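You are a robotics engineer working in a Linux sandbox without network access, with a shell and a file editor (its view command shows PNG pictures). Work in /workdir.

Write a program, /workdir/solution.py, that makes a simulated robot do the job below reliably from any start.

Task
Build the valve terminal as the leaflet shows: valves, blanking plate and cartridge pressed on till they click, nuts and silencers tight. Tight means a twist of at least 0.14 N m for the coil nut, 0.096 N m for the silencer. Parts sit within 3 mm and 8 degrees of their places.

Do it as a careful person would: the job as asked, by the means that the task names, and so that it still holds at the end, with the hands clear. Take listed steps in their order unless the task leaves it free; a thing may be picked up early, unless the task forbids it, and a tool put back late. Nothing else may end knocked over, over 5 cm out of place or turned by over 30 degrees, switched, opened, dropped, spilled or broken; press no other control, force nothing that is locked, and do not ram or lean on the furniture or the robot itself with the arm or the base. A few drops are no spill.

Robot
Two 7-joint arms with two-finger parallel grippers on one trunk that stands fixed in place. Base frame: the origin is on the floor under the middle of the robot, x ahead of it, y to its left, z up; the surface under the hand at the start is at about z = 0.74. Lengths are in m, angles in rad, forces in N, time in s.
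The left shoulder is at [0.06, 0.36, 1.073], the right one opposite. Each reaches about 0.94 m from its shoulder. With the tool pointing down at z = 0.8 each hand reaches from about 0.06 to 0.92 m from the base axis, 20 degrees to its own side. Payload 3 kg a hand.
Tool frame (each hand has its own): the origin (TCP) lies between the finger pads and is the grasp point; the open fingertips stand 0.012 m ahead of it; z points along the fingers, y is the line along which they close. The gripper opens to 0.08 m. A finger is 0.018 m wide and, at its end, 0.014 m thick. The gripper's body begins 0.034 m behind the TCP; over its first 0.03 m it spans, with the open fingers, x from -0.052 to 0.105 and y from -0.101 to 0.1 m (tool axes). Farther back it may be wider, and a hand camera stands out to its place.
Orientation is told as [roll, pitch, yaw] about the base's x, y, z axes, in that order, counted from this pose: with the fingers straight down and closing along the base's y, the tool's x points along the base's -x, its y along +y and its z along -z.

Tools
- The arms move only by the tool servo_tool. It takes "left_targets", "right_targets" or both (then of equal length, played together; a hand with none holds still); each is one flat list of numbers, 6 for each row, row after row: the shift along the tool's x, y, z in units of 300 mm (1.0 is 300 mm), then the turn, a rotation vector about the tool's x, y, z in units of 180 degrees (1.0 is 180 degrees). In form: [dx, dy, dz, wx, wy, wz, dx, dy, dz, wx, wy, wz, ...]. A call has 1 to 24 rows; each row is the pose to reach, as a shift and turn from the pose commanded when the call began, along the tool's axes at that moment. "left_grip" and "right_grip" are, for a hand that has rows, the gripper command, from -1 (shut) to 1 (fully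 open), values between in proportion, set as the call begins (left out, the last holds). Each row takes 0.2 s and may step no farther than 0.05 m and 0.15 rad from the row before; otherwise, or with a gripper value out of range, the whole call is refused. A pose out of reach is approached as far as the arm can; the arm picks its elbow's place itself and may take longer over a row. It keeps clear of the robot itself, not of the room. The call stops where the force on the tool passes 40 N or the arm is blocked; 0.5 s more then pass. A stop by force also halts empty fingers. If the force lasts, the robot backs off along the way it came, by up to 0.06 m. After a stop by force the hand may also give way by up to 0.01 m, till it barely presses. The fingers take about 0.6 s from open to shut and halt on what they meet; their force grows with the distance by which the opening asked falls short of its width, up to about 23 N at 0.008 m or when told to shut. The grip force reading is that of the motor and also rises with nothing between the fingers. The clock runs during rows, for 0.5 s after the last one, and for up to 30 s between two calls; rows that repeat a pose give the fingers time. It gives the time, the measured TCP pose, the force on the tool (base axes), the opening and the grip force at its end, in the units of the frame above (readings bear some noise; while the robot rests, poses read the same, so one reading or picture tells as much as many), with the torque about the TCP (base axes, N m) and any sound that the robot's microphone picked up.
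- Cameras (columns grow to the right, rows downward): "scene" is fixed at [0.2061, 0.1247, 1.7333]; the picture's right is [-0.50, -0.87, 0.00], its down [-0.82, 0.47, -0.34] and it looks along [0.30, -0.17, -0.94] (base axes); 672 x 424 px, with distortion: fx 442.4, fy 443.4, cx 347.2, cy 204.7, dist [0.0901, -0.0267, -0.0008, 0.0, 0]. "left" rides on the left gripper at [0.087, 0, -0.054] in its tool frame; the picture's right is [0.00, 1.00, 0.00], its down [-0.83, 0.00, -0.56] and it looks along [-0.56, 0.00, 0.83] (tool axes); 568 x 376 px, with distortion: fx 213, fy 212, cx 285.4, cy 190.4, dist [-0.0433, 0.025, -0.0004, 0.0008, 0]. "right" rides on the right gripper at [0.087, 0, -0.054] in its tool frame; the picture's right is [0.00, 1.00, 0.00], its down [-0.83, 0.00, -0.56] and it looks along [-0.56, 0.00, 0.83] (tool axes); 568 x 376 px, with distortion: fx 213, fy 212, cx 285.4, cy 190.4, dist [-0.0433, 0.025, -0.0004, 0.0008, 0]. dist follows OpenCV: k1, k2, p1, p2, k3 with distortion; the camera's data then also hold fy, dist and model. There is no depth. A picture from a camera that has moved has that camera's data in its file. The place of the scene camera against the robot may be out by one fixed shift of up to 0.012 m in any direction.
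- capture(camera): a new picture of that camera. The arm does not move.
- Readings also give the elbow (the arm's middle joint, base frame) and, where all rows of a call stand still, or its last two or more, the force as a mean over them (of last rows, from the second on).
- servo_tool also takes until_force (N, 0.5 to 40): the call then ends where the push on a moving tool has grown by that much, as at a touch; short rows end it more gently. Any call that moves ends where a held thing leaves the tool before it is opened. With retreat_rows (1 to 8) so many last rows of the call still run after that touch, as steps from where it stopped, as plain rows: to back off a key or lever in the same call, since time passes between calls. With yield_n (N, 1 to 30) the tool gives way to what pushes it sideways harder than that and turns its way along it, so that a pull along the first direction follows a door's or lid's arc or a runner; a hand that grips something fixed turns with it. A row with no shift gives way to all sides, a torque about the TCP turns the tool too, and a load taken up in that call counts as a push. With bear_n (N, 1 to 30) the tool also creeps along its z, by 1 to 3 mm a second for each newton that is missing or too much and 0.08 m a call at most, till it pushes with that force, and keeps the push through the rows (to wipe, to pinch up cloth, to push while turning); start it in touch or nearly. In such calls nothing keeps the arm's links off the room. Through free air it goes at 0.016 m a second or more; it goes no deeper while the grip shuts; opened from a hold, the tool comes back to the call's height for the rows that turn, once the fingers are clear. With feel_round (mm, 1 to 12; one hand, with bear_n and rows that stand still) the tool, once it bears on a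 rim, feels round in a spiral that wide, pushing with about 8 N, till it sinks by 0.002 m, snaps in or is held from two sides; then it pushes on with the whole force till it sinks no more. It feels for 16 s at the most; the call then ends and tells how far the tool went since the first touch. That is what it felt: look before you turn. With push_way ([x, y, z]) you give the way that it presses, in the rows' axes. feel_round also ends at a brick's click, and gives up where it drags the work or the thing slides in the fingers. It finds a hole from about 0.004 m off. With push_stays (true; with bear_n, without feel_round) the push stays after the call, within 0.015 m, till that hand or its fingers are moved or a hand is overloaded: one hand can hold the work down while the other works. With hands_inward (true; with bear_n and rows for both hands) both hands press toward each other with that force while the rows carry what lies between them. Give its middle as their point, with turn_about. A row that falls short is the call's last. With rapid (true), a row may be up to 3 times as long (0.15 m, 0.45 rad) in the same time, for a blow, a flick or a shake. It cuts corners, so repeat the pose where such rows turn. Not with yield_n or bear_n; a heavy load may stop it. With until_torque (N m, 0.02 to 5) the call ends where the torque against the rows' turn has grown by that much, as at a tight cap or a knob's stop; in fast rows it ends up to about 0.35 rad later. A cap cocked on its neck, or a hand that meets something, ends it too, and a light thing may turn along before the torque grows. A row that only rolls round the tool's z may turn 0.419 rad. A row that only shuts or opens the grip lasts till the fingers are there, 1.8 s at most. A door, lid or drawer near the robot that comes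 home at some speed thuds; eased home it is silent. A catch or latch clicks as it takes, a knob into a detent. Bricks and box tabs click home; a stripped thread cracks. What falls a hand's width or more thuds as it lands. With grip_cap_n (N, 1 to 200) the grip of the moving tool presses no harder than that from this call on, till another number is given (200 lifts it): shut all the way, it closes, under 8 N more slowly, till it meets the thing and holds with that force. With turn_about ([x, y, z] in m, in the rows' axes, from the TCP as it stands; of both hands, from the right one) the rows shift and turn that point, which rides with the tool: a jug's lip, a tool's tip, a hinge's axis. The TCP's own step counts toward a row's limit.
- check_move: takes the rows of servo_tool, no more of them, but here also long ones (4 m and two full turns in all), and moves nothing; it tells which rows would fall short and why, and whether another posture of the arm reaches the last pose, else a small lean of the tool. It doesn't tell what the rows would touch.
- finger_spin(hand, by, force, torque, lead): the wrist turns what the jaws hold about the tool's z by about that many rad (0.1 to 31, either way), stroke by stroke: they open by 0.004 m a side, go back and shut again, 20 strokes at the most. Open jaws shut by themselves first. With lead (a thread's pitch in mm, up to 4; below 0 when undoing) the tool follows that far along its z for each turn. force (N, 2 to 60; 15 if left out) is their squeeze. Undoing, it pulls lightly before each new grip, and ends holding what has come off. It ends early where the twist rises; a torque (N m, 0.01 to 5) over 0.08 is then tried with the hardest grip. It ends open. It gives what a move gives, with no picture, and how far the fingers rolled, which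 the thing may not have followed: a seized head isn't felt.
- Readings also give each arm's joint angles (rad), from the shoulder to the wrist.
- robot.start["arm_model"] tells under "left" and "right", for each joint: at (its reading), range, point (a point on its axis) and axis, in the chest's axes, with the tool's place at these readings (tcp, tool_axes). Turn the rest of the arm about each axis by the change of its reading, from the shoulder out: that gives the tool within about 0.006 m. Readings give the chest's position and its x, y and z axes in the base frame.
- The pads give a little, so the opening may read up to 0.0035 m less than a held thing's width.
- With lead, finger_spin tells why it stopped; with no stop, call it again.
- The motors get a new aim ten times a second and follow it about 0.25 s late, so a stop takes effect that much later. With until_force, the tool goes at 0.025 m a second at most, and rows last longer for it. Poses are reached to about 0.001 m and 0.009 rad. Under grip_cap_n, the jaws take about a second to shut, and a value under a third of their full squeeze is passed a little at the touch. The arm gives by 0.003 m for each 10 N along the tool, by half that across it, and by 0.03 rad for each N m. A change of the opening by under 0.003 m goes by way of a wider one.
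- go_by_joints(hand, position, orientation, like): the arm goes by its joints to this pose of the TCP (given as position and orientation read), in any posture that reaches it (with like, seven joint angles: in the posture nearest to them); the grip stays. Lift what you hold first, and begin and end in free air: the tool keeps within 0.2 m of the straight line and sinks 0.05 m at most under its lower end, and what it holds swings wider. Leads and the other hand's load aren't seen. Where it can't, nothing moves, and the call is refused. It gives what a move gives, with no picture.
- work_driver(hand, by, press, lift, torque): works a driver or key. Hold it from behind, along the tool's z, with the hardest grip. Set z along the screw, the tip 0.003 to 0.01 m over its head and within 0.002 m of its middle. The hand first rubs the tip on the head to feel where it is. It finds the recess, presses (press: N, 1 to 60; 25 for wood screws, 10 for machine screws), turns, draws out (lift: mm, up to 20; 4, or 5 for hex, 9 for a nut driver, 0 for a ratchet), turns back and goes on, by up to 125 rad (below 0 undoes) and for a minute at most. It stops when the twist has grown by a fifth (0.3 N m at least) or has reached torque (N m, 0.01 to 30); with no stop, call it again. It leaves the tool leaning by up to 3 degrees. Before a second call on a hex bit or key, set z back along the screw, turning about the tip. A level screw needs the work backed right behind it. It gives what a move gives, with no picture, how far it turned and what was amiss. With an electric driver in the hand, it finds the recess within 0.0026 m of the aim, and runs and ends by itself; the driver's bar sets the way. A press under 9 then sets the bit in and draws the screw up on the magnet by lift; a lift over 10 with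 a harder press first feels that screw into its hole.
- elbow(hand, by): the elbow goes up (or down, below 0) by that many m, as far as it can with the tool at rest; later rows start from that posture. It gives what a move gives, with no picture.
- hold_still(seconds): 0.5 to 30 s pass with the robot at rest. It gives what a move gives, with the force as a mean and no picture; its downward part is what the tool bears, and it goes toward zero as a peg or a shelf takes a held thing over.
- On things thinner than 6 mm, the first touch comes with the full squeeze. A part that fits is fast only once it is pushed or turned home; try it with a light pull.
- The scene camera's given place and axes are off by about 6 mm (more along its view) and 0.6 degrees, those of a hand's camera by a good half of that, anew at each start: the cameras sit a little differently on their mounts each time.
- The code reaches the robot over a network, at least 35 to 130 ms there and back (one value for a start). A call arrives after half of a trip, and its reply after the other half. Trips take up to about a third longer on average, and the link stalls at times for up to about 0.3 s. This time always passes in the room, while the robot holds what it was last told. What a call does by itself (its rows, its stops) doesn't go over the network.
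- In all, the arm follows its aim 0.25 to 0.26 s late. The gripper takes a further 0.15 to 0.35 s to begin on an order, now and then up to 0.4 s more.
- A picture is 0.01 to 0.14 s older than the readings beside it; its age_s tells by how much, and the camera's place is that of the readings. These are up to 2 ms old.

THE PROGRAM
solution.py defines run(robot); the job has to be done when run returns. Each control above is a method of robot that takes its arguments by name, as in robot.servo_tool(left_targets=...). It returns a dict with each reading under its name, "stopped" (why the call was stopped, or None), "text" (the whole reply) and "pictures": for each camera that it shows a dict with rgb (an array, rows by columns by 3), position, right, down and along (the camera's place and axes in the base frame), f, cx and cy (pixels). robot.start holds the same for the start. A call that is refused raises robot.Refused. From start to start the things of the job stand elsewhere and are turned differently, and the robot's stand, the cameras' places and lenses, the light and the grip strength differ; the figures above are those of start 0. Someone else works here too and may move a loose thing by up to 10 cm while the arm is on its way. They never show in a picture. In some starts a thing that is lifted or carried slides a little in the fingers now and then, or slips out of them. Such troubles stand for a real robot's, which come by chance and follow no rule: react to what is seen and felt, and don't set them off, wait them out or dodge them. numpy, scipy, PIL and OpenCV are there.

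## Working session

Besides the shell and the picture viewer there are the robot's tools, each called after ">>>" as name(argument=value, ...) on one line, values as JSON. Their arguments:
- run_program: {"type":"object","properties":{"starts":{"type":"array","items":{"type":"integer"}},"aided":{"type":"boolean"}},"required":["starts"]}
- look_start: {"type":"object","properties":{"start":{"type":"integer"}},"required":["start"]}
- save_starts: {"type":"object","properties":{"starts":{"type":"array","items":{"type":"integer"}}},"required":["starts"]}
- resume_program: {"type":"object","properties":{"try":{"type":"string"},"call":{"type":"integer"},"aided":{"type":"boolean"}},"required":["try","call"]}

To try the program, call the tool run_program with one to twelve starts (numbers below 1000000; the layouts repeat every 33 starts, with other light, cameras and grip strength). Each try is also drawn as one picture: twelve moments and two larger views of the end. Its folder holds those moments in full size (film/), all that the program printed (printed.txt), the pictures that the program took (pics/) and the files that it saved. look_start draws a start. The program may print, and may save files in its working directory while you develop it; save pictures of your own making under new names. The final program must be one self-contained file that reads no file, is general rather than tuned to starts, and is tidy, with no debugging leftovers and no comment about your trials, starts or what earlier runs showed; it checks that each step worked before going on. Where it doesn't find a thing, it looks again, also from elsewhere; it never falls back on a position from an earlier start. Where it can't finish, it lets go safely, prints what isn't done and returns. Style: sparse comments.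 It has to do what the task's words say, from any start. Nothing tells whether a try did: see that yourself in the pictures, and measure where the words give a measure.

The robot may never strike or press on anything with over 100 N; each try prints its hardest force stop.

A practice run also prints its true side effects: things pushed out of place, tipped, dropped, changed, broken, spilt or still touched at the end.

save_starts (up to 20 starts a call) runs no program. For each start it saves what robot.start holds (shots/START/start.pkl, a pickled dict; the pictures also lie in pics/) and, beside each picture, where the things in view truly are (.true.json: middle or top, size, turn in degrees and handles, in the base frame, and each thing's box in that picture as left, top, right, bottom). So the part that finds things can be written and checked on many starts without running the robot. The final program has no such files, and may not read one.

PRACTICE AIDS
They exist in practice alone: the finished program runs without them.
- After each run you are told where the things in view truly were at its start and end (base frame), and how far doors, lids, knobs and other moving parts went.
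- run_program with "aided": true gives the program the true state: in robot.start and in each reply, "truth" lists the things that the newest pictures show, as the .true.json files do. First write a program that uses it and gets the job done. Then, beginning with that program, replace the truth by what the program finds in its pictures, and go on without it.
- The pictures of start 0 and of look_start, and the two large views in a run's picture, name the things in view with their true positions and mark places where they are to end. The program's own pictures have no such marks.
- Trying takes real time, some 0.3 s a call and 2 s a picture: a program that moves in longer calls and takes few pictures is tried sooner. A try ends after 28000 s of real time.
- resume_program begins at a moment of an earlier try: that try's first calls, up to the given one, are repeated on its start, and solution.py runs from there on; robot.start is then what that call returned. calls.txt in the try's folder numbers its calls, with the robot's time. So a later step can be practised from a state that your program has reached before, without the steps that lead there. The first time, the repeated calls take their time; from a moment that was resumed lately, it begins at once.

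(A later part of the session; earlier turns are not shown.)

```bash
cd /workdir; cat src/j_job.py
```

```text
# ---------------------------------------------------------------- the job

def steps(kinds, x, ys, z):
    return [Part(kind, frame(np.array([x, y, z]) * MM)) for kind, y in zip(kinds, ys)]


LEAFLET = (steps(VALVES + [PLATE], 22, STATIONS, TOP) + steps([COIL] * 3, 28, STATIONS, 62) + steps([NUT] * 3, 28, STATIONS, 94)
           + steps([CARTRIDGE], -33, [0], 31) + steps([SILENCER] * 2, -33, [62, -62], 31))
AWKWARD = 4.0
DARING = range(4)
PROUD = 2.7 * MM


class Job(Hands):
    def reach(self, part, room, pitch=np.pi):
        """The cost of the easiest way to take the part, with the fingers at most pitch off its axis."""
        return min((costs[0] for *_, costs in takings(part, room, self.arms, pitch)), default=np.inf)

    def outlook(self, part, step, room):
        """The cost of fitting the part from where it is. For one that lies, some chance keeps the same move from coming again."""
        if tilt_of(part.pose) > 45 * DEG:
            return 20 + min(self.reach(part, room, 50 * DEG), 10) + self.rng.uniform(0, 1)
        fit = plan_fit(part, step.pose, room, self.arms)
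        return fit.cost if fit else 20

    def rest_plan(self, part, step, shun=()):
        """A way to stand the part on a free place, if possible one from which it can be fitted."""
        room = self.room(part)
        plans, tried = plan_rests(part, clearings(room, (part.centre, step.centre), shun), room, self.arms), []
        for plan in plans:
            if len(tried) < 10 and all(part.kind.apart(plan.goal, other.goal) > 0.015 for other in tried):
                tried.append(plan)
                plan.then = self.outlook(Part(part.kind, at_rest(part.kind, plan.goal)), step, room)
                if plan.then < AWKWARD:
                    break
        return min(tried, key=lambda plan: plan.cost + 2 * plan.then, default=None)

    def rescue_plan(self):
        """A way to move a part that the coming steps would put out of the fingers' reach."""
        todo = [step for step in LEAFLET if step not in self.fitted]
        for part in [part for part in self.loose if not part.vetted]:
            part.vetted = True
            last = max(k for k, step in enumerate(todo) if step.kind is part.kind)
            later = [other for other in self.loose if other is not part and any(step.kind is other.kind for step in todo[last:])]
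            for self.daring in DARING:
                then = self.reach(part, Room(self.fitted + todo[:last] + later, self.daring))
                now = self.reach(part, self.room(part)) if then > 3 else then
                plan = now < then - 1 and self.rest_plan(part, todo[last]) if np.isfinite(now) else self.clearing_plan(part)
                if plan:
                    part.vetted = False
                    return plan
                if np.isfinite(now):
                    break

    def clearing_plan(self, part):
        """A way to move a neighbour that keeps the fingers from the part."""
        near = sorted((other for other in self.loose if other is not part and norm(other.centre - part.centre) < 0.14),
                      key=lambda other: norm(other.centre - part.centre))
        for count, other in enumerate(near, 1):
            if np.isfinite(self.reach(part, self.room(part, *near[:count]))):
                return self.rest_plan(other, next(step for step in LEAFLET[::-1] if step.kind is other.kind), [part.centre])

    def next_plan(self, step):
        def best(plans):
            return min(filter(None, plans), key=lambda plan: plan.cost + 2 * (plan.then or 0), default=None)

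        rescue, parts = self.rescue_plan(), [part for part in self.loose if part.kind is step.kind]
        if rescue:
            return rescue
        for self.daring in DARING:
            fit = best(plan_fit(part, step.pose, self.room(part), self.arms) for part in parts)
            if fit and fit.cost < AWKWARD:
                return fit
            rest = best(self.rest_plan(part, step) for part in parts)
            plan = fit if fit and not (rest and rest.then < fit.cost - 1) else rest or best(map(self.clearing_plan, parts))
            if plan:
                return plan
        for part in parts:
            self.forget(part)
        raise Mishap(f"found no {step.kind.name} that the fingers can get at", 2 if parts else 5)

    def snap_on(self, arm, goal):
        """Presses the load home, or leaves it on its seat for the fingertips to press."""
        catches = self.rig.catches
        for height in self.touches(arm, goal, 7 * MM):
            if self.rig.catches == catches and 3 * MM < height < 6.8 * MM:
                self.press(arm, 12)
                if self.rig.catches == catches:
                    self.inspect_load(arm)
            if self.rig.catches > catches or self.height(arm, goal) < 3 * MM:
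                break
        if self.rig.catches == catches:
            self.press(arm, 20)
        self.let_go(arm)

    def mount(self, step, plan):
        if step.kind in THREADS:
            self.start_thread(plan.arm, plan.goal)
        elif step.kind is COIL:
            for _ in self.touches(plan.arm, plan.goal, 41 * MM):
                if self.sink(plan.arm, plan.goal):
                    break
            self.let_go(plan.arm)
        else:
            self.snap_on(plan.arm, plan.goal)
        self.fitted.append(step)

    def place(self, step):
        """Takes one part in hand; True if that brought the step's part to its place."""
        if not any(part.kind is step.kind for part in self.loose):
            self.search(step.kind)
        plan = self.next_plan(step)
        LOG("plan", plan.part.kind.name, plan.then, self.daring, plan.arm.name, plan.cost, plan.part.centre * 1000, tilt_of(plan.part.pose) / DEG,
            lean_of(plan.grip) / DEG, plan.goal[:3, 3] * 1000)
        if self.take(plan):
            if plan.then is None:
                self.mount(step, plan)
            else:
                self.put_down(plan)
        return step in self.fitted

    def fasten(self, step):
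        """Screws a threaded part tight, and sees that it is down and that all catches hold."""
        if step.kind in THREADS:
            self.screw(step)
            if self.prod(step, 18 if step.kind is NUT else 0) > PROUD:
                raise Mishap(f"the {step.kind.name} is not down yet")
        self.secure(step)
        return True

    def secure(self, step):
        """Presses on the snapped parts, from the step's place outward, till the missing clicks are heard or all are home."""
        snapped = [part for part in self.fitted if part.kind not in (COIL, NUT, SILENCER)]
        nuts = [part for part in self.fitted if part.kind is NUT]
        for part in sorted(snapped, key=lambda part: norm(part.centre - step.centre)):
            top = next((nut for nut in nuts if part.kind in VALVES and abs(nut.centre[1] - part.centre[1]) < MM), part)
            if self.rig.catches < len(snapped) and self.prod(top, 30) > PROUD:
                if part is step:
                    self.fitted.remove(step)
                raise Mishap(f"the {part.kind.name} is not home")
        self.rig.catches = len(snapped)

    def recover(self, kind):
        """Frees the hand after a mishap and finds out where things now are."""
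        arm = self.arms[0]
        if self.load:
            self.shed(arm)
        spot = arm.pose[:3, 3] * [1, 1, 0]
        arm.grip(min(arm.width + SPARE, 0.08))
        if self.missing():
            self.search(kind, spot)

    def shed(self, arm):
        """Stands what the hand holds on a free place, or else right below; what is stuck stays where it is."""
        load, room = self.load, self.room()
        if self.feel(arm, shifted(arm.pose, 0.045 * Z), 8):
            return self.let_go(arm)
        now = arm.pose @ load.pose
        spots = clearings(room, [now[:3, 3]])[0]
        s, yaw = (a.ravel() for a in np.meshgrid(range(len(spots)), np.array(ANYHOW) * DEG))
        goals = frame(spots[s], rot(yaw[:, None] * Z) @ now[:3, :3])
        goals = room.relief.drop(load.kind, goals)
        tools = goals @ inv(load.pose)
        costs = room.crowding(tools, load.width) + strain(arm, tools) + 0.1 * s + 0.1 * abs(wrap(yaw))
        with contextlib.suppress(Mishap):
            self.put_down(Plan(0, arm, Part(load.kind, now), inv(load.pose), load.width, goals[costs.argmin()]))
        if self.load:
            self.feel(arm, shifted(arm.pose, -arm.pose[2, 3] * Z), 3)
            self.let_go(arm)

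    def persist(self, step):
        """Works on the step till it is done, or till there have been too many mishaps."""
        upset, patience = False, 14
        for _ in range(40):
            try:
                if upset:
                    self.recover(step.kind)
                upset = False
                if (step in self.fitted or self.place(step)) and self.fasten(step):
                    return True
            except Mishap as mishap:
                print(f"Mishap: {mishap}.")
                upset, patience = True, patience - mishap.weight
                if patience <= 0:
                    break
        return False

    def build(self):
        """Works through the leaflet; returns the steps that were not done."""
        return list(itertools.dropwhile(self.persist, LEAFLET))

    def withdraw(self):
        if self.load:
            self.shed(self.arms[0])
        for arm in self.arms:
            arm.grip(min(arm.width + SPARE, 0.08))
            self.park(arm)


def run(robot):
    job = Job(robot)
    left = job.build()
    for _ in range(3):
        try:
            job.withdraw()
            break
        except Mishap as mishap:
            print(f"Mishap: {mishap}.")
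    print("Not done: " + ", ".join(step.kind.name for step in left) + "." if left else "The valve terminal is built.")
```

```bash
cd /workdir; cp tmp/final_v2.py tmp/fallback_final.py; cp -r src tmp/src_035; cat src/a_geom.py src/b_kit.py src/c_arm.py
```

```text
"""Builds the valve terminal: finds the kit with the cameras, fits the parts in the leaflet's order and checks each one."""

import contextlib
import copy
import functools
import itertools

import cv2
import numpy as np
from scipy.ndimage import gaussian_filter, grey_opening
from scipy.spatial import ConvexHull
from scipy.spatial.transform import Rotation

MM = 0.001
DEG = np.pi / 180
X, Y, Z = np.eye(3)
DOWN = np.diag([-1.0, 1.0, -1.0])
SIDE = {"left": 1, "right": -1}
norm = np.linalg.norm


# ---------------------------------------------------------------- geometry

def rot(v):
    return Rotation.from_rotvec(np.reshape(v, (-1, 3))).as_matrix().reshape(np.shape(v) + (3,))


def rotvec(R):
    return Rotation.from_matrix(R.reshape(-1, 3, 3)).as_rotvec().reshape(R.shape[:-1])


def unit(v):
    return v / np.maximum(norm(v, axis=-1, keepdims=True), 1e-12)


def wrap(a):
    return (a + np.pi) % (2 * np.pi) - np.pi


def swing(a, b):
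    """Rotation vector of the shortest turn from direction a to direction b."""
    axis = np.cross(a, b)
    return unit(axis) * np.arctan2(norm(axis, axis=-1), np.sum(a * b, axis=-1))[..., None]


def frame(p=(0, 0, 0), R=np.eye(3)):
    p, R = np.asarray(p, float), np.asarray(R, float)
    T = np.zeros(np.broadcast_shapes(p.shape[:-1], R.shape[:-2]) + (4, 4))
    T[..., :3, :3], T[..., :3, 3], T[..., 3, 3] = R, p, 1
    return T


def inv(T):
    return np.linalg.inv(T)


def apply(T, P):
    if T.ndim == 2:
        return P @ T[:3, :3].T + T[:3, 3]
    return P @ np.swapaxes(T[..., :3, :3], -1, -2) + T[..., None, :3, 3]


def nudge(T, d, about=(0, 0, 0)):
    """T shifted by d[:3] and turned by d[3:] round its own point `about`, both in the outer axes."""
    c = apply(T, np.reshape(about, (1, 3)))[..., 0, :]
    return frame(c + d[..., :3], rot(d[..., 3:])) @ frame(-c) @ T


def shifted(T, d):
    return frame(d) @ T


def tilt_of(T):
    return np.arccos(np.clip(T[..., 2, 2], -1, 1))


class Solid:
    """A convex piece with one paint."""

    def __init__(self, corners, paint=None):
        hull = ConvexHull(corners)
        self.paint, self.corners = paint, corners[hull.vertices]
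        self.triangles, self.facing = corners[hull.simplices], hull.equations[:, :3]
        _, first = np.unique(np.round(hull.equations, 5) + 0.0, axis=0, return_index=True)
        self.planes = hull.equations[first]
        self.edges = [(*corners[np.delete(hull.simplices[i], k)], self.facing[i], self.facing[j])
                      for i, near in enumerate(hull.neighbors) for k, j in enumerate(near)
                      if i < j and self.facing[i] @ self.facing[j] < 0.9999]

    def gap(self, P):
        return (P @ self.planes[:, :3].T + self.planes[:, 3]).max(-1)

    def entry(self, eye, D):
        """Where the rays eye + t D enter the solid: t (inf for a miss) and the face's number."""
        slope = D @ self.planes[:, :3].T
        slope[np.abs(slope) < 1e-12] = 1e-12
        t = -(self.planes[:, :3] @ eye + self.planes[:, 3]) / slope
        front = np.where(slope < 0, t, -np.inf)
        near, far = front.max(-1), np.where(slope > 0, t, np.inf).min(-1)
        return np.where((near < far) & (near > 0), near, np.inf), front.argmax(-1)


def box(xs, ys, zs, paint=None):
    return Solid(np.array([(x, y, z) for x in xs for y in ys for z in zs]) * MM, paint)


def turned(profile, paint=None, at=(0, 0), sides=20):
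    """A solid of revolution from (height, radius) pairs."""
    a = (np.arange(sides) + 0.5) * 2 * np.pi / sides
    ring = np.c_[np.cos(a), np.sin(a)] / np.cos(np.pi / sides) ** 0.67
    return Solid(np.vstack([np.c_[at + r * ring, np.full(sides, z)] for z, r in profile]) * MM, paint)


def lookup(image, uv):
    """The nearest pixels of an image; the border continues outward."""
    u = np.clip(uv[..., 0] + 0.5, 0, image.shape[1] - 1).astype(np.intp)
    v = np.clip(uv[..., 1] + 0.5, 0, image.shape[0] - 1).astype(np.intp)
    return image[v, u]


def along(a, b, step):
    n = max(1, round(norm(b - a) / step))
    return a + (b - a) * ((np.arange(n) + 0.5) / n)[:, None]


class Shape:
    """A union of solids, with points on its edges and on its skin."""

    def __init__(self, solids, step=2 * MM):
        self.solids = solids
        self.corners = np.vstack([s.corners for s in solids])
        self.middle = (self.corners.min(0) + self.corners.max(0)) / 2
        self.radius = norm(self.corners - self.middle, axis=1).max()
        rows = np.array([(p, unit(b - a), n, m) for s in solids for a, b, n, m in s.edges for p in along(a, b, step)])
        self.edge = rows[self.gap(rows[:, 0]) > -0.05 * MM]

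    def gap(self, P):
        return np.min([s.gap(P) for s in self.solids], axis=0)

    def skin(self, step):
        """Patches of the outside, about step wide: their middles, normals, areas and solids."""
        rows, rng = [], np.random.default_rng(0)
        for k, solid in enumerate(self.solids):
            a, b, c = solid.triangles.transpose(1, 0, 2)
            areas = np.cumsum(norm(np.cross(b - a, c - a), axis=1) / 2)
            i = np.searchsorted(areas, (np.arange(3000) + 0.5) / 3000 * areas[-1])
            P = np.einsum("nk,nkd->nd", rng.dirichlet(np.ones(3), len(i)), solid.triangles[i])
            bare = np.c_[P, solid.facing[i] * step][self.gap(P + solid.facing[i] * 0.02 * MM) > 0]
            share = areas[-1] / len(i)
            count = max(4, round(len(bare) * share / step ** 2))
            _, patch, middles = cv2.kmeans(np.float32(bare), count, None, (cv2.TERM_CRITERIA_MAX_ITER, 12, 0), 1, cv2.KMEANS_PP_CENTERS)
            rows.append((middles[:, :3], unit(middles[:, 3:]), np.bincount(patch.ravel()) * share, np.full(count, k)))
        return [np.concatenate(column) for column in zip(*rows)]

    def hides(self, eye, P):
        D = P - eye
        reach = 1 - 0.6 * MM / norm(D, axis=-1)
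        return np.any([s.entry(eye, D)[0] < reach for s in self.solids], axis=0)

    def outline(self, eye):
        """Points and tangents of the contours and sharp creases seen from eye."""
        P, T, n, m = self.edge.transpose(1, 0, 2)
        look = unit(eye - P)
        a, b = np.sum(n * look, 1), np.sum(m * look, 1)
        keep = (a * b < 0) | ((np.minimum(a, b) > 0.15) & (np.sum(n * m, 1) < 0.5))
        P, T = P[keep], T[keep]
        seen = ~self.hides(eye, P)
        return P[seen], T[seen]


# ---------------------------------------------------------------- the kit, in mm from the manifold's middle

CAMERA = frame([0.087, 0, -0.054], np.transpose([Y, unit(np.array([-0.83, 0, -0.56])), unit(np.array([-0.56, 0, 0.83]))]))
TABLE_Z = 0.74
BOARD_X, BOARD_Y, BOARD_THICKNESS = (-200, 130), (-280, 280), 8
TOP = 38
STATIONS = (75, 25, -25, -75)
PORTS = ((-33, 62), (-33, 0), (-33, -62))
SOCKETS = ((60, 165), (60, -165), (-20, -165))
PRINTED_BOXES = [(x, y, 24.7) for x in (-25, -125) for y in (165, 230)] + [(-30, -230, 32.7), (-130, -165, 32.7), (-130, -230, 32.7)]
PRINTED_RINGS = ((-140, 90), (-140, 35), (-140, -20))

MANIFOLD = Shape([box((-50, 50), (-104, 104), (0, TOP)), box((-58, 58), (-122, 122), (0, 14))], 5 * MM)
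FIXTURES = ([turned([(0, 10.5), (8, 10.5)], at=at) for at in SOCKETS]
            + [box((x * a, x * 65), (y * b, y * 129), (0, 9)) for x in (-1, 1) for y in (-1, 1) for a, b in ((45, 122), (58, 109))]
            + [turned([(TOP, radius), (TOP + 7, radius)], at=(x, y)) for y in STATIONS for x, radius in ((11, 4), (33, 5.5))])


def off_board(P):
    """How far points lie beyond each of the board's four sides."""
    low, high = np.transpose([BOARD_X, BOARD_Y]) * MM
    return np.concatenate([low - P[..., :2], P[..., :2] - high], -1)


def loop(corners, step):
    corners = np.array(corners, float) * MM
    return [(p, unit(b - a)) for a, b in zip(corners, np.roll(corners, -1, 0)) for p in along(a, b, step * MM)]


def rectangle(xs, ys, z, step):
    return loop([(xs[0], ys[0], z), (xs[1], ys[0], z), (xs[1], ys[1], z), (xs[0], ys[1], z)], step)


def circle(x, y, z, radius):
    return [(np.array([x + radius * np.cos(a), y + radius * np.sin(a), z]) * MM, np.array([-np.sin(a), np.cos(a), 0]))
            for a in np.arange(14) * 2 * np.pi / 14]


PRINT = np.array(sum([rectangle((x - half, x + half), (y - 15.7, y + 15.7), 0, 6) for x, y, half in PRINTED_BOXES]
                     + [circle(x, y, 0, 13.7) for x, y in PRINTED_RINGS], []))
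RIMS = np.array(sum([circle(x, y, TOP, 5.4) for x, y in PORTS], rectangle((-50, 50), (-104, 104), TOP, 4)))


def board_outline(eye):
    P, tangents = np.concatenate([PRINT, RIMS]).transpose(1, 0, 2)
    seen = ~MANIFOLD.hides(eye, P)
    return P[seen], tangents[seen], (np.arange(len(P)) < len(PRINT))[seen]


# Colours against the board's: log brightness facing up and facing sideways, red-green, green-blue; then their spreads.
PAINTS = {
    "red": (0.09, -0.69, 0.87, 0.05, 0.22, 0.40, 0.20, 0.05),
    "yellow": (0.40, -0.39, 0.26, 0.64, 0.20, 0.36, 0.06, 0.14),
    "green": (0.00, -0.73, -0.50, 0.44, 0.20, 0.32, 0.14, 0.10),
    "blue": (0.38, -0.45, -0.27, -0.43, 0.18, 0.38, 0.09, 0.10),
    "brass": (-0.06, -0.78, 0.26, 0.47, 0.30, 0.45, 0.08, 0.17),
    "bronze": (0.36, -0.10, 0.30, 0.39, 0.18, 0.22, 0.05, 0.07),
    "white": (0.90, 0.35, 0.03, 0.03, 0.20, 0.38, 0.06, 0.06),
    "steel": (0.70, -0.30, 0.03, 0.03, 0.28, 0.50, 0.04, 0.05),
    "mirror": (0.40, 0.00, 0.03, 0.04, 0.40, 0.40, 0.20, 0.20),
    "grey": (0.52, -0.28, 0.02, 0.01, 0.22, 0.35, 0.04, 0.04),
    "black": (-0.20, -1.13, 0.02, 0.02, 0.24, 0.47, 0.045, 0.055),
    "hole": (-1.80, -1.80, 0.00, 0.00, 0.90, 0.90, 0.06, 0.08),
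    "bore": (-0.35, -0.35, 0.01, 0.01, 0.45, 0.45, 0.04, 0.04),
    "amber": (0.60, 0.20, 0.16, 0.25, 0.30, 0.40, 0.06, 0.09),
    "label": (0.60, 0.10, 0.02, 0.01, 0.45, 0.45, 0.04, 0.04),
}
EMPHASIS = {"hole": 2.5, "bore": 2.5, "amber": 8}


class Kind:
    """A sort of part. Its origin is the middle of its foot; its first solid is the one that catches the eye."""

    def __init__(self, name, clarity, solids, round_=False):
        self.name, self.clarity, self.shape, self.round = name, clarity, Shape(solids), round_
        body = solids[0].corners
        self.core, self.girth = body.mean(0), max(np.ptp(body, axis=0).min() / 2, 8 * MM)
        self.size = np.ptp(self.shape.corners, axis=0).max()
        self.paints = np.array([PAINTS[solid.paint] for solid in solids], np.float32)
        self.emphasis = np.array([EMPHASIS.get(solid.paint, 1) for solid in solids])
        area = np.sum(self.shape.skin(0.02)[2])
        self.coarse, self.fine = self.shape.skin(np.sqrt(area / 70)), self.shape.skin(np.sqrt(area / 400))
        self.points = np.vstack([self.shape.edge[:, 0], self.fine[0]])
        self.marks = np.vstack([self.shape.corners[::2 if round_ else 1], self.coarse[0]])

    def outline(self, eye):
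        P, tangents = self.shape.outline(eye)
        return P, tangents, np.zeros(len(P), bool)

    def apart(self, A, B):
        """How far two poses of this kind of part are from each other."""
        ends = self.core + 0.02 * np.array([Z, -Z] if self.round else [Z, -Z, X])
        return norm(apply(A, ends) - apply(B, ends), axis=-1).max(-1)


def valve(paint):
    return Kind(f"{paint} valve", 2.0, [
        box((-21.7, 21.7), (-12.7, 12.7), (0, 23.6), paint), box((-21.8, -10.6), (-11, 11), (23, 30.6), "white"),
        turned([(23, 4.5), (55, 4.5)], "mirror", (6, 0), 12), turned([(55, 4), (65, 4)], "white", (6, 0), 12)])


VALVES = [valve(paint) for paint in ("red", "yellow", "green")]
PLATE = Kind("blanking plate", 2.2, [box((-21.7, 21.7), (-12.7, 12.7), (0, 15.6), "blue"), box((-21, -11), (-11, 11), (15, 16.8), "white")])
COIL = Kind("coil", 1.5, [box((-15.5, 15.5), (-12.6, 12.6), (0, 31.6), "black"), box((15, 29.7), (-10.2, 10.2), (2, 23.8), "grey"),
                          turned([(-0.1, 5), (31.8, 5)], "hole", sides=12), box((-15.7, -15), (-9.5, 9.5), (17, 26), "label"),
                          turned([(23, 1.6), (24.6, 1.6)], "amber", (23, 0), 6)])
NUT = Kind("coil nut", 1.7, [turned([(0, 10.6), (12, 10.6)], "steel"), turned([(-0.1, 4.3), (12.1, 4.3)], "bore", sides=12)], True)
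CARTRIDGE = Kind("cartridge", 2.2, [turned([(27.2, 7.4), (30.6, 7.4)], "blue"), turned([(8, 7.8), (27.2, 7.8)], "black"),
                                    turned([(0, 5), (8, 5)], "black", sides=12), turned([(30, 2.8), (30.7, 2.8)], "hole", sides=12)], True)
SILENCER = Kind("silencer", 2.7, [turned([(7.6, 9.3), (21, 9.3)], "brass"), turned([(21, 8), (36.5, 6.5)], "bronze"),
                                  turned([(0, 5), (7.6, 5)], "brass", sides=12)], True)
STOCK = {**dict.fromkeys(VALVES, 1), PLATE: 1, SILENCER: 2, COIL: 3, CARTRIDGE: 1, NUT: 3}


class Part:
    def __init__(self, kind, pose):
        self.kind, self.pose = kind, pose
        self.doubts, self.failures, self.vetted = 0, [], False
        if kind.round:
            axis = pose[:3, 2] * (-1 if kind is NUT and pose[2, 2] < 0 else 1)
            R = rot(np.arctan2(axis[1], axis[0]) * Z) @ rot(np.arccos(np.clip(axis[2], -1, 1)) * Y)
            self.pose = frame(self.centre - R @ kind.core, R)

    @property
    def centre(self):
        return apply(self.pose, self.kind.core)

    @property
    def bodies(self):
        return [apply(self.pose, solid.corners) for solid in self.kind.shape.solids]


class Relief:
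    """A map of how high things stand on and round the board, in 1 mm cells."""

    CORNER = np.array([-0.45, -0.55])

    def __init__(self, parts=()):
        self.map = np.full((1100, 850), -BOARD_THICKNESS * MM, np.float32)
        for solid in [box(BOARD_X, BOARD_Y, (-1, 0))] + MANIFOLD.solids[::-1] + FIXTURES:
            hull = cv2.convexHull(np.round(self.cell(solid.corners) * 8).astype(np.int32))
            cv2.fillConvexPoly(self.map, hull, solid.corners[:, 2].max(), shift=3)
        for part in parts:
            self.heap(apply(part.pose, part.kind.points))

    def cell(self, P):
        return (P[..., :2] - self.CORNER) / MM

    def heap(self, P):
        low = np.clip(self.cell(P).min(0).astype(int) - 4, 0, None)
        window = self.map[low[1]:low[1] + 100, low[0]:low[0] + 100]
        u, v = np.clip(np.round(self.cell(P) - low).astype(int), 0, np.array(window.shape[::-1]) - 1).T
        patch = np.full_like(window, -1)
        np.maximum.at(patch, (v, u), P[:, 2])
        np.maximum(window, cv2.morphologyEx(patch, cv2.MORPH_CLOSE, np.ones((7, 7))), out=window)

    def height(self, P):
        return lookup(self.map, self.cell(P))

    def drop(self, kind, poses):
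        """The poses raised or lowered till the part touches."""
        P = apply(poses, kind.marks)
        return frame((self.height(P) - P[..., 2]).max(-1)[..., None] * Z) @ poses

    def slope(self, kind, poses):
        """The turn that lays each pose along the ground beneath it."""
        P = apply(poses, kind.marks)
        h, xy = self.height(P), P[..., :2] - P[..., :2].mean(-2, keepdims=True)
        h = np.minimum(h - h.min(-1, keepdims=True), 14 * MM)
        rise = (np.linalg.pinv(xy) @ h[..., None])[..., 0]
        return np.cross(np.c_[rise, np.zeros(len(P))], Z)


# ---------------------------------------------------------------- arms

HOUSING = [box((-24, 24), (-101, 101), (-70, -34)), box((-32, 32), (-103, 103), (-106, -48)),
           box((-52, -24), (-18, 18), (-82, -44)), box((24, 106), (-24, 24), (-76, -34))]
WRIST = turned([(-100, 52), (-250, 52)], sides=10)
JAW = [Solid(np.array([(x * half, y, z) for half, thickness, z in ends for x in (-1, 1) for y in (0, thickness)]) * MM)
       for ends in (((9, 14, 12), (9, 15, -6)), ((9, 15, -6), (10.5, 26, -34)))]


def jaws(points, *openings):
    """Points of a shut finger, as they lie on both fingers at these openings."""
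    return [(points + opening / 2 * Y) * [1, side, 1] for opening in openings for side in (-1, 1)]


def attitude(yaw, pitch=0.0):
    """Tool axes, fingers down; a positive pitch swings the fingers away from the hand camera."""
    yaw, pitch = np.broadcast_arrays(np.asarray(yaw, float), np.asarray(pitch, float))
    return rot(yaw[..., None] * Z) @ rot(-pitch[..., None] * Y) @ DOWN


class Mishap(Exception):
    """A step did not work out. Its weight is how much of the patience for that step it uses up."""

    def __init__(self, message, weight=1):
        super().__init__(message)
        self.weight = weight


class Rig:
    """The link to the robot. It counts the catches that are heard to hold. Poses are kept in the frame of the kit board."""

    def __init__(self, robot):
        self.robot, self.readings, self.catches = robot, dict(robot.start), 0
        self.board = np.eye(4)
        self.arms = {name: Arm(self, name) for name in SIDE}

    def call(self, control, **arguments):
        try:
            reply = getattr(self.robot, control)(**arguments)
        except self.robot.Refused as refusal:
            raise Mishap(f"a call was refused ({refusal})") from refusal
        self.readings.update({f"{name}_mean force": reply[f"{name}_wrist_force"] for name in SIDE if f"{name}_wrist_force" in reply})
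        self.readings.update(reply)
        for line in reply["text"].splitlines():
            if line.startswith("heard"):
                self.catches += line.count("snap") + line.count("click") - line.count("pop")
        return reply


class Arm:
    def __init__(self, rig, name):
        self.rig, self.name, self.side = rig, name, SIDE[name]
        start = rig.robot.start
        model = start["arm_model"][name]
        chest = frame(start["chest position"], Rotation.from_matrix(np.transpose(start["chest axes"])).as_matrix())
        self.at, self.range = np.array(model["at"]), np.array(model["range"])
        self.points = apply(chest, np.array(model["point"]))
        self.axes = unit(np.array(model["axis"]) @ chest[:3, :3].T)
        self.tool = chest @ frame(model["tcp"], Rotation.from_matrix(np.transpose(model["tool_axes"])).as_matrix())
        self.shoulder, self.sense = self.points[0], np.sign(self.axes[0, 2])
        self.bias, self.astray = np.eye(4), False

    def read(self, what):
        return np.array(self.rig.readings[f"{self.name}_{what}"], float)

    @property
    def pose(self):
        R = Rotation.from_euler("xyz", self.read("orientation")).as_matrix() @ DOWN
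        return self.bias @ inv(self.rig.board) @ frame(self.read("position"), R)

    @property
    def width(self):
        return float(self.read("width"))

    def chain(self, q):
        """Joint points, joint axes and the tool's pose, in the base frame."""
        T = np.tile(np.eye(4), (len(q), 1, 1))
        points, axes = np.zeros((2, len(q), 7, 3))
        for i, (p, a) in enumerate(zip(self.points, self.axes)):
            points[:, i], axes[:, i] = T[:, :3, :3] @ p + T[:, :3, 3], T[:, :3, :3] @ a
            R = rot((q[:, i] - self.at[i])[:, None] * a)
            T = T @ frame(p - R @ p, R)
        return points, axes, T @ self.tool

    def polar(self, T):
        """Radius and bearing from the shoulder, height, lean and wrist roll of poses in the base frame."""
        d = T[..., :3, 3] - self.shoulder
        bearing = np.arctan2(d[..., 1], d[..., 0])
        lean = swing(-Z, T[..., :3, 2])
        level = rot(-lean) @ T[..., :3, :3] @ DOWN
        middle = self.sense * self.range[6].mean()
        roll = middle + wrap(bearing - np.arctan2(level[..., 1, 0], level[..., 0, 0]) - middle)
        return np.stack([norm(d[..., :2], axis=-1), bearing, d[..., 2], lean[..., 0], lean[..., 1], roll], -1)

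    def from_polar(self, c):
        radius, bearing, height, roll = c[:, 0], c[:, 1], c[:, 2], c[:, 5]
        p = self.shoulder + np.c_[radius * np.cos(bearing), radius * np.sin(bearing), height]
        return frame(p, rot(np.c_[c[:, 3:5], 0 * roll]) @ attitude(bearing - roll))

    def solve(self, poses):
        """Elbow-up postures for tool poses, and which of them are reached well inside the joint ranges."""
        goal = self.rig.board @ poses
        c = self.polar(goal)
        q = np.tile([0.0, 0.3, 0.0, 1.9, 0.0, 0.95, 0.0], (len(goal), 1))
        q[:, 0], q[:, 6] = self.sense * c[:, 1], self.sense * c[:, 5]
        low, high = self.range[:, 0] + 0.15, self.range[:, 1] - 0.15
        low[3] = 0.75
        for _ in range(14):
            points, axes, T = self.chain(q)
            turn = rotvec(goal[:, :3, :3] @ np.swapaxes(T[:, :3, :3], 1, 2))
            miss = np.c_[goal[:, :3, 3] - T[:, :3, 3], 0.2 * turn]
            J = np.concatenate([np.cross(axes, T[:, None, :3, 3] - points), 0.2 * axes], 2)
            J[:, 2] = 0
            step = (J @ np.linalg.solve(np.swapaxes(J, 1, 2) @ J + 1e-4 * np.eye(6), miss[..., None]))[..., 0]
            q = np.clip(q + step / np.maximum(1, np.abs(step).max(1, keepdims=True) / 0.5), low, high)
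        return q, norm(miss, axis=1) < 0.5 * MM

    def path(self, start, goal, step=0.04, turn=0.13):
        """Poses from start to goal that swing round the shoulder and keep the wrist off its stops."""
        a, b = self.polar(self.rig.board @ np.array([start, goal]))
        d = b - a
        length = norm([d[0], d[1] * max(a[0], b[0]), d[2]])
        n = max(1, int(np.ceil(max(length / step, (norm(d[3:5]) + abs(d[1] - d[5])) / turn))))
        return inv(self.rig.board) @ self.from_polar(a + d * (np.arange(1, n + 1) / n)[:, None])

    def play(self, poses, opening=None, **options):
        """Runs through the poses, counted from the measured one; returns the last reply."""
        poses, origin = list(poses), self.pose
        if opening is not None:
            options[f"{self.name}_grip"] = float(np.clip(opening / 0.04 - 1, -1, 1))
        while True:
            steps, poses = inv(origin) @ np.array(poses[:24]), poses[24:]
            rows = np.c_[steps[:, :3, 3] / 0.3, rotvec(steps[:, :3, :3]) / np.pi]
            reply = self.rig.call("servo_tool", **{f"{self.name}_targets": rows.ravel().tolist()}, **options)
            if reply["stopped"] or not poses:
                return reply
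            origin = origin @ steps[-1]

    def shift(self, d, rows=2, **options):
        return self.play([shifted(self.pose, d)] * rows, **options)

    def grip(self, opening):
        return self.play([self.pose], opening)

    def miss(self, goal):
        d = inv(self.pose) @ goal
        return norm(d[:3, 3]) + 0.1 * norm(rotvec(d[:3, :3]))

    @property
    def force(self):
        return self.read("mean force") @ self.rig.board[:3, :3]

    @property
    def berth(self):
        """Where the hand waits while the other one works."""
        y, z = self.rig.board[1:3, 3] + (self.side * 0.48, 0.4)
        x = self.shoulder[0] + np.sqrt(0.58 ** 2 - (y - self.shoulder[1]) ** 2)
        return inv(self.rig.board) @ frame([x, y, z], attitude(0))

    @property
    def swivel(self):
        """How far the upper arm or the forearm has rolled; past a quarter turn a joint soon runs into its end."""
        q = abs(self.read("joint angles"))
        return max(q[2], q[4] - 0.7)

    def unwind(self):
        """Goes by the joints into the plain posture at the berth."""
        with contextlib.suppress(Mishap):
            self.rig.call("go_by_joints", hand=self.name, position=(self.rig.board @ self.berth)[:3, 3].tolist(),
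                          orientation=[0, 0, 0], like=self.solve(self.berth[None])[0][0].tolist())
        self.astray = self.miss(self.berth) > 0.03

    def gaze(self, target, distance, yaw, slant):
        """The tool pose from which the hand camera sees target, slant off the vertical."""
        R = attitude(yaw, slant - 20 * DEG)
        sight = R @ np.array([-np.sin(20 * DEG), 0, np.cos(20 * DEG)])
        return frame(target - distance * sight - R @ CAMERA[:3, 3], R)
```

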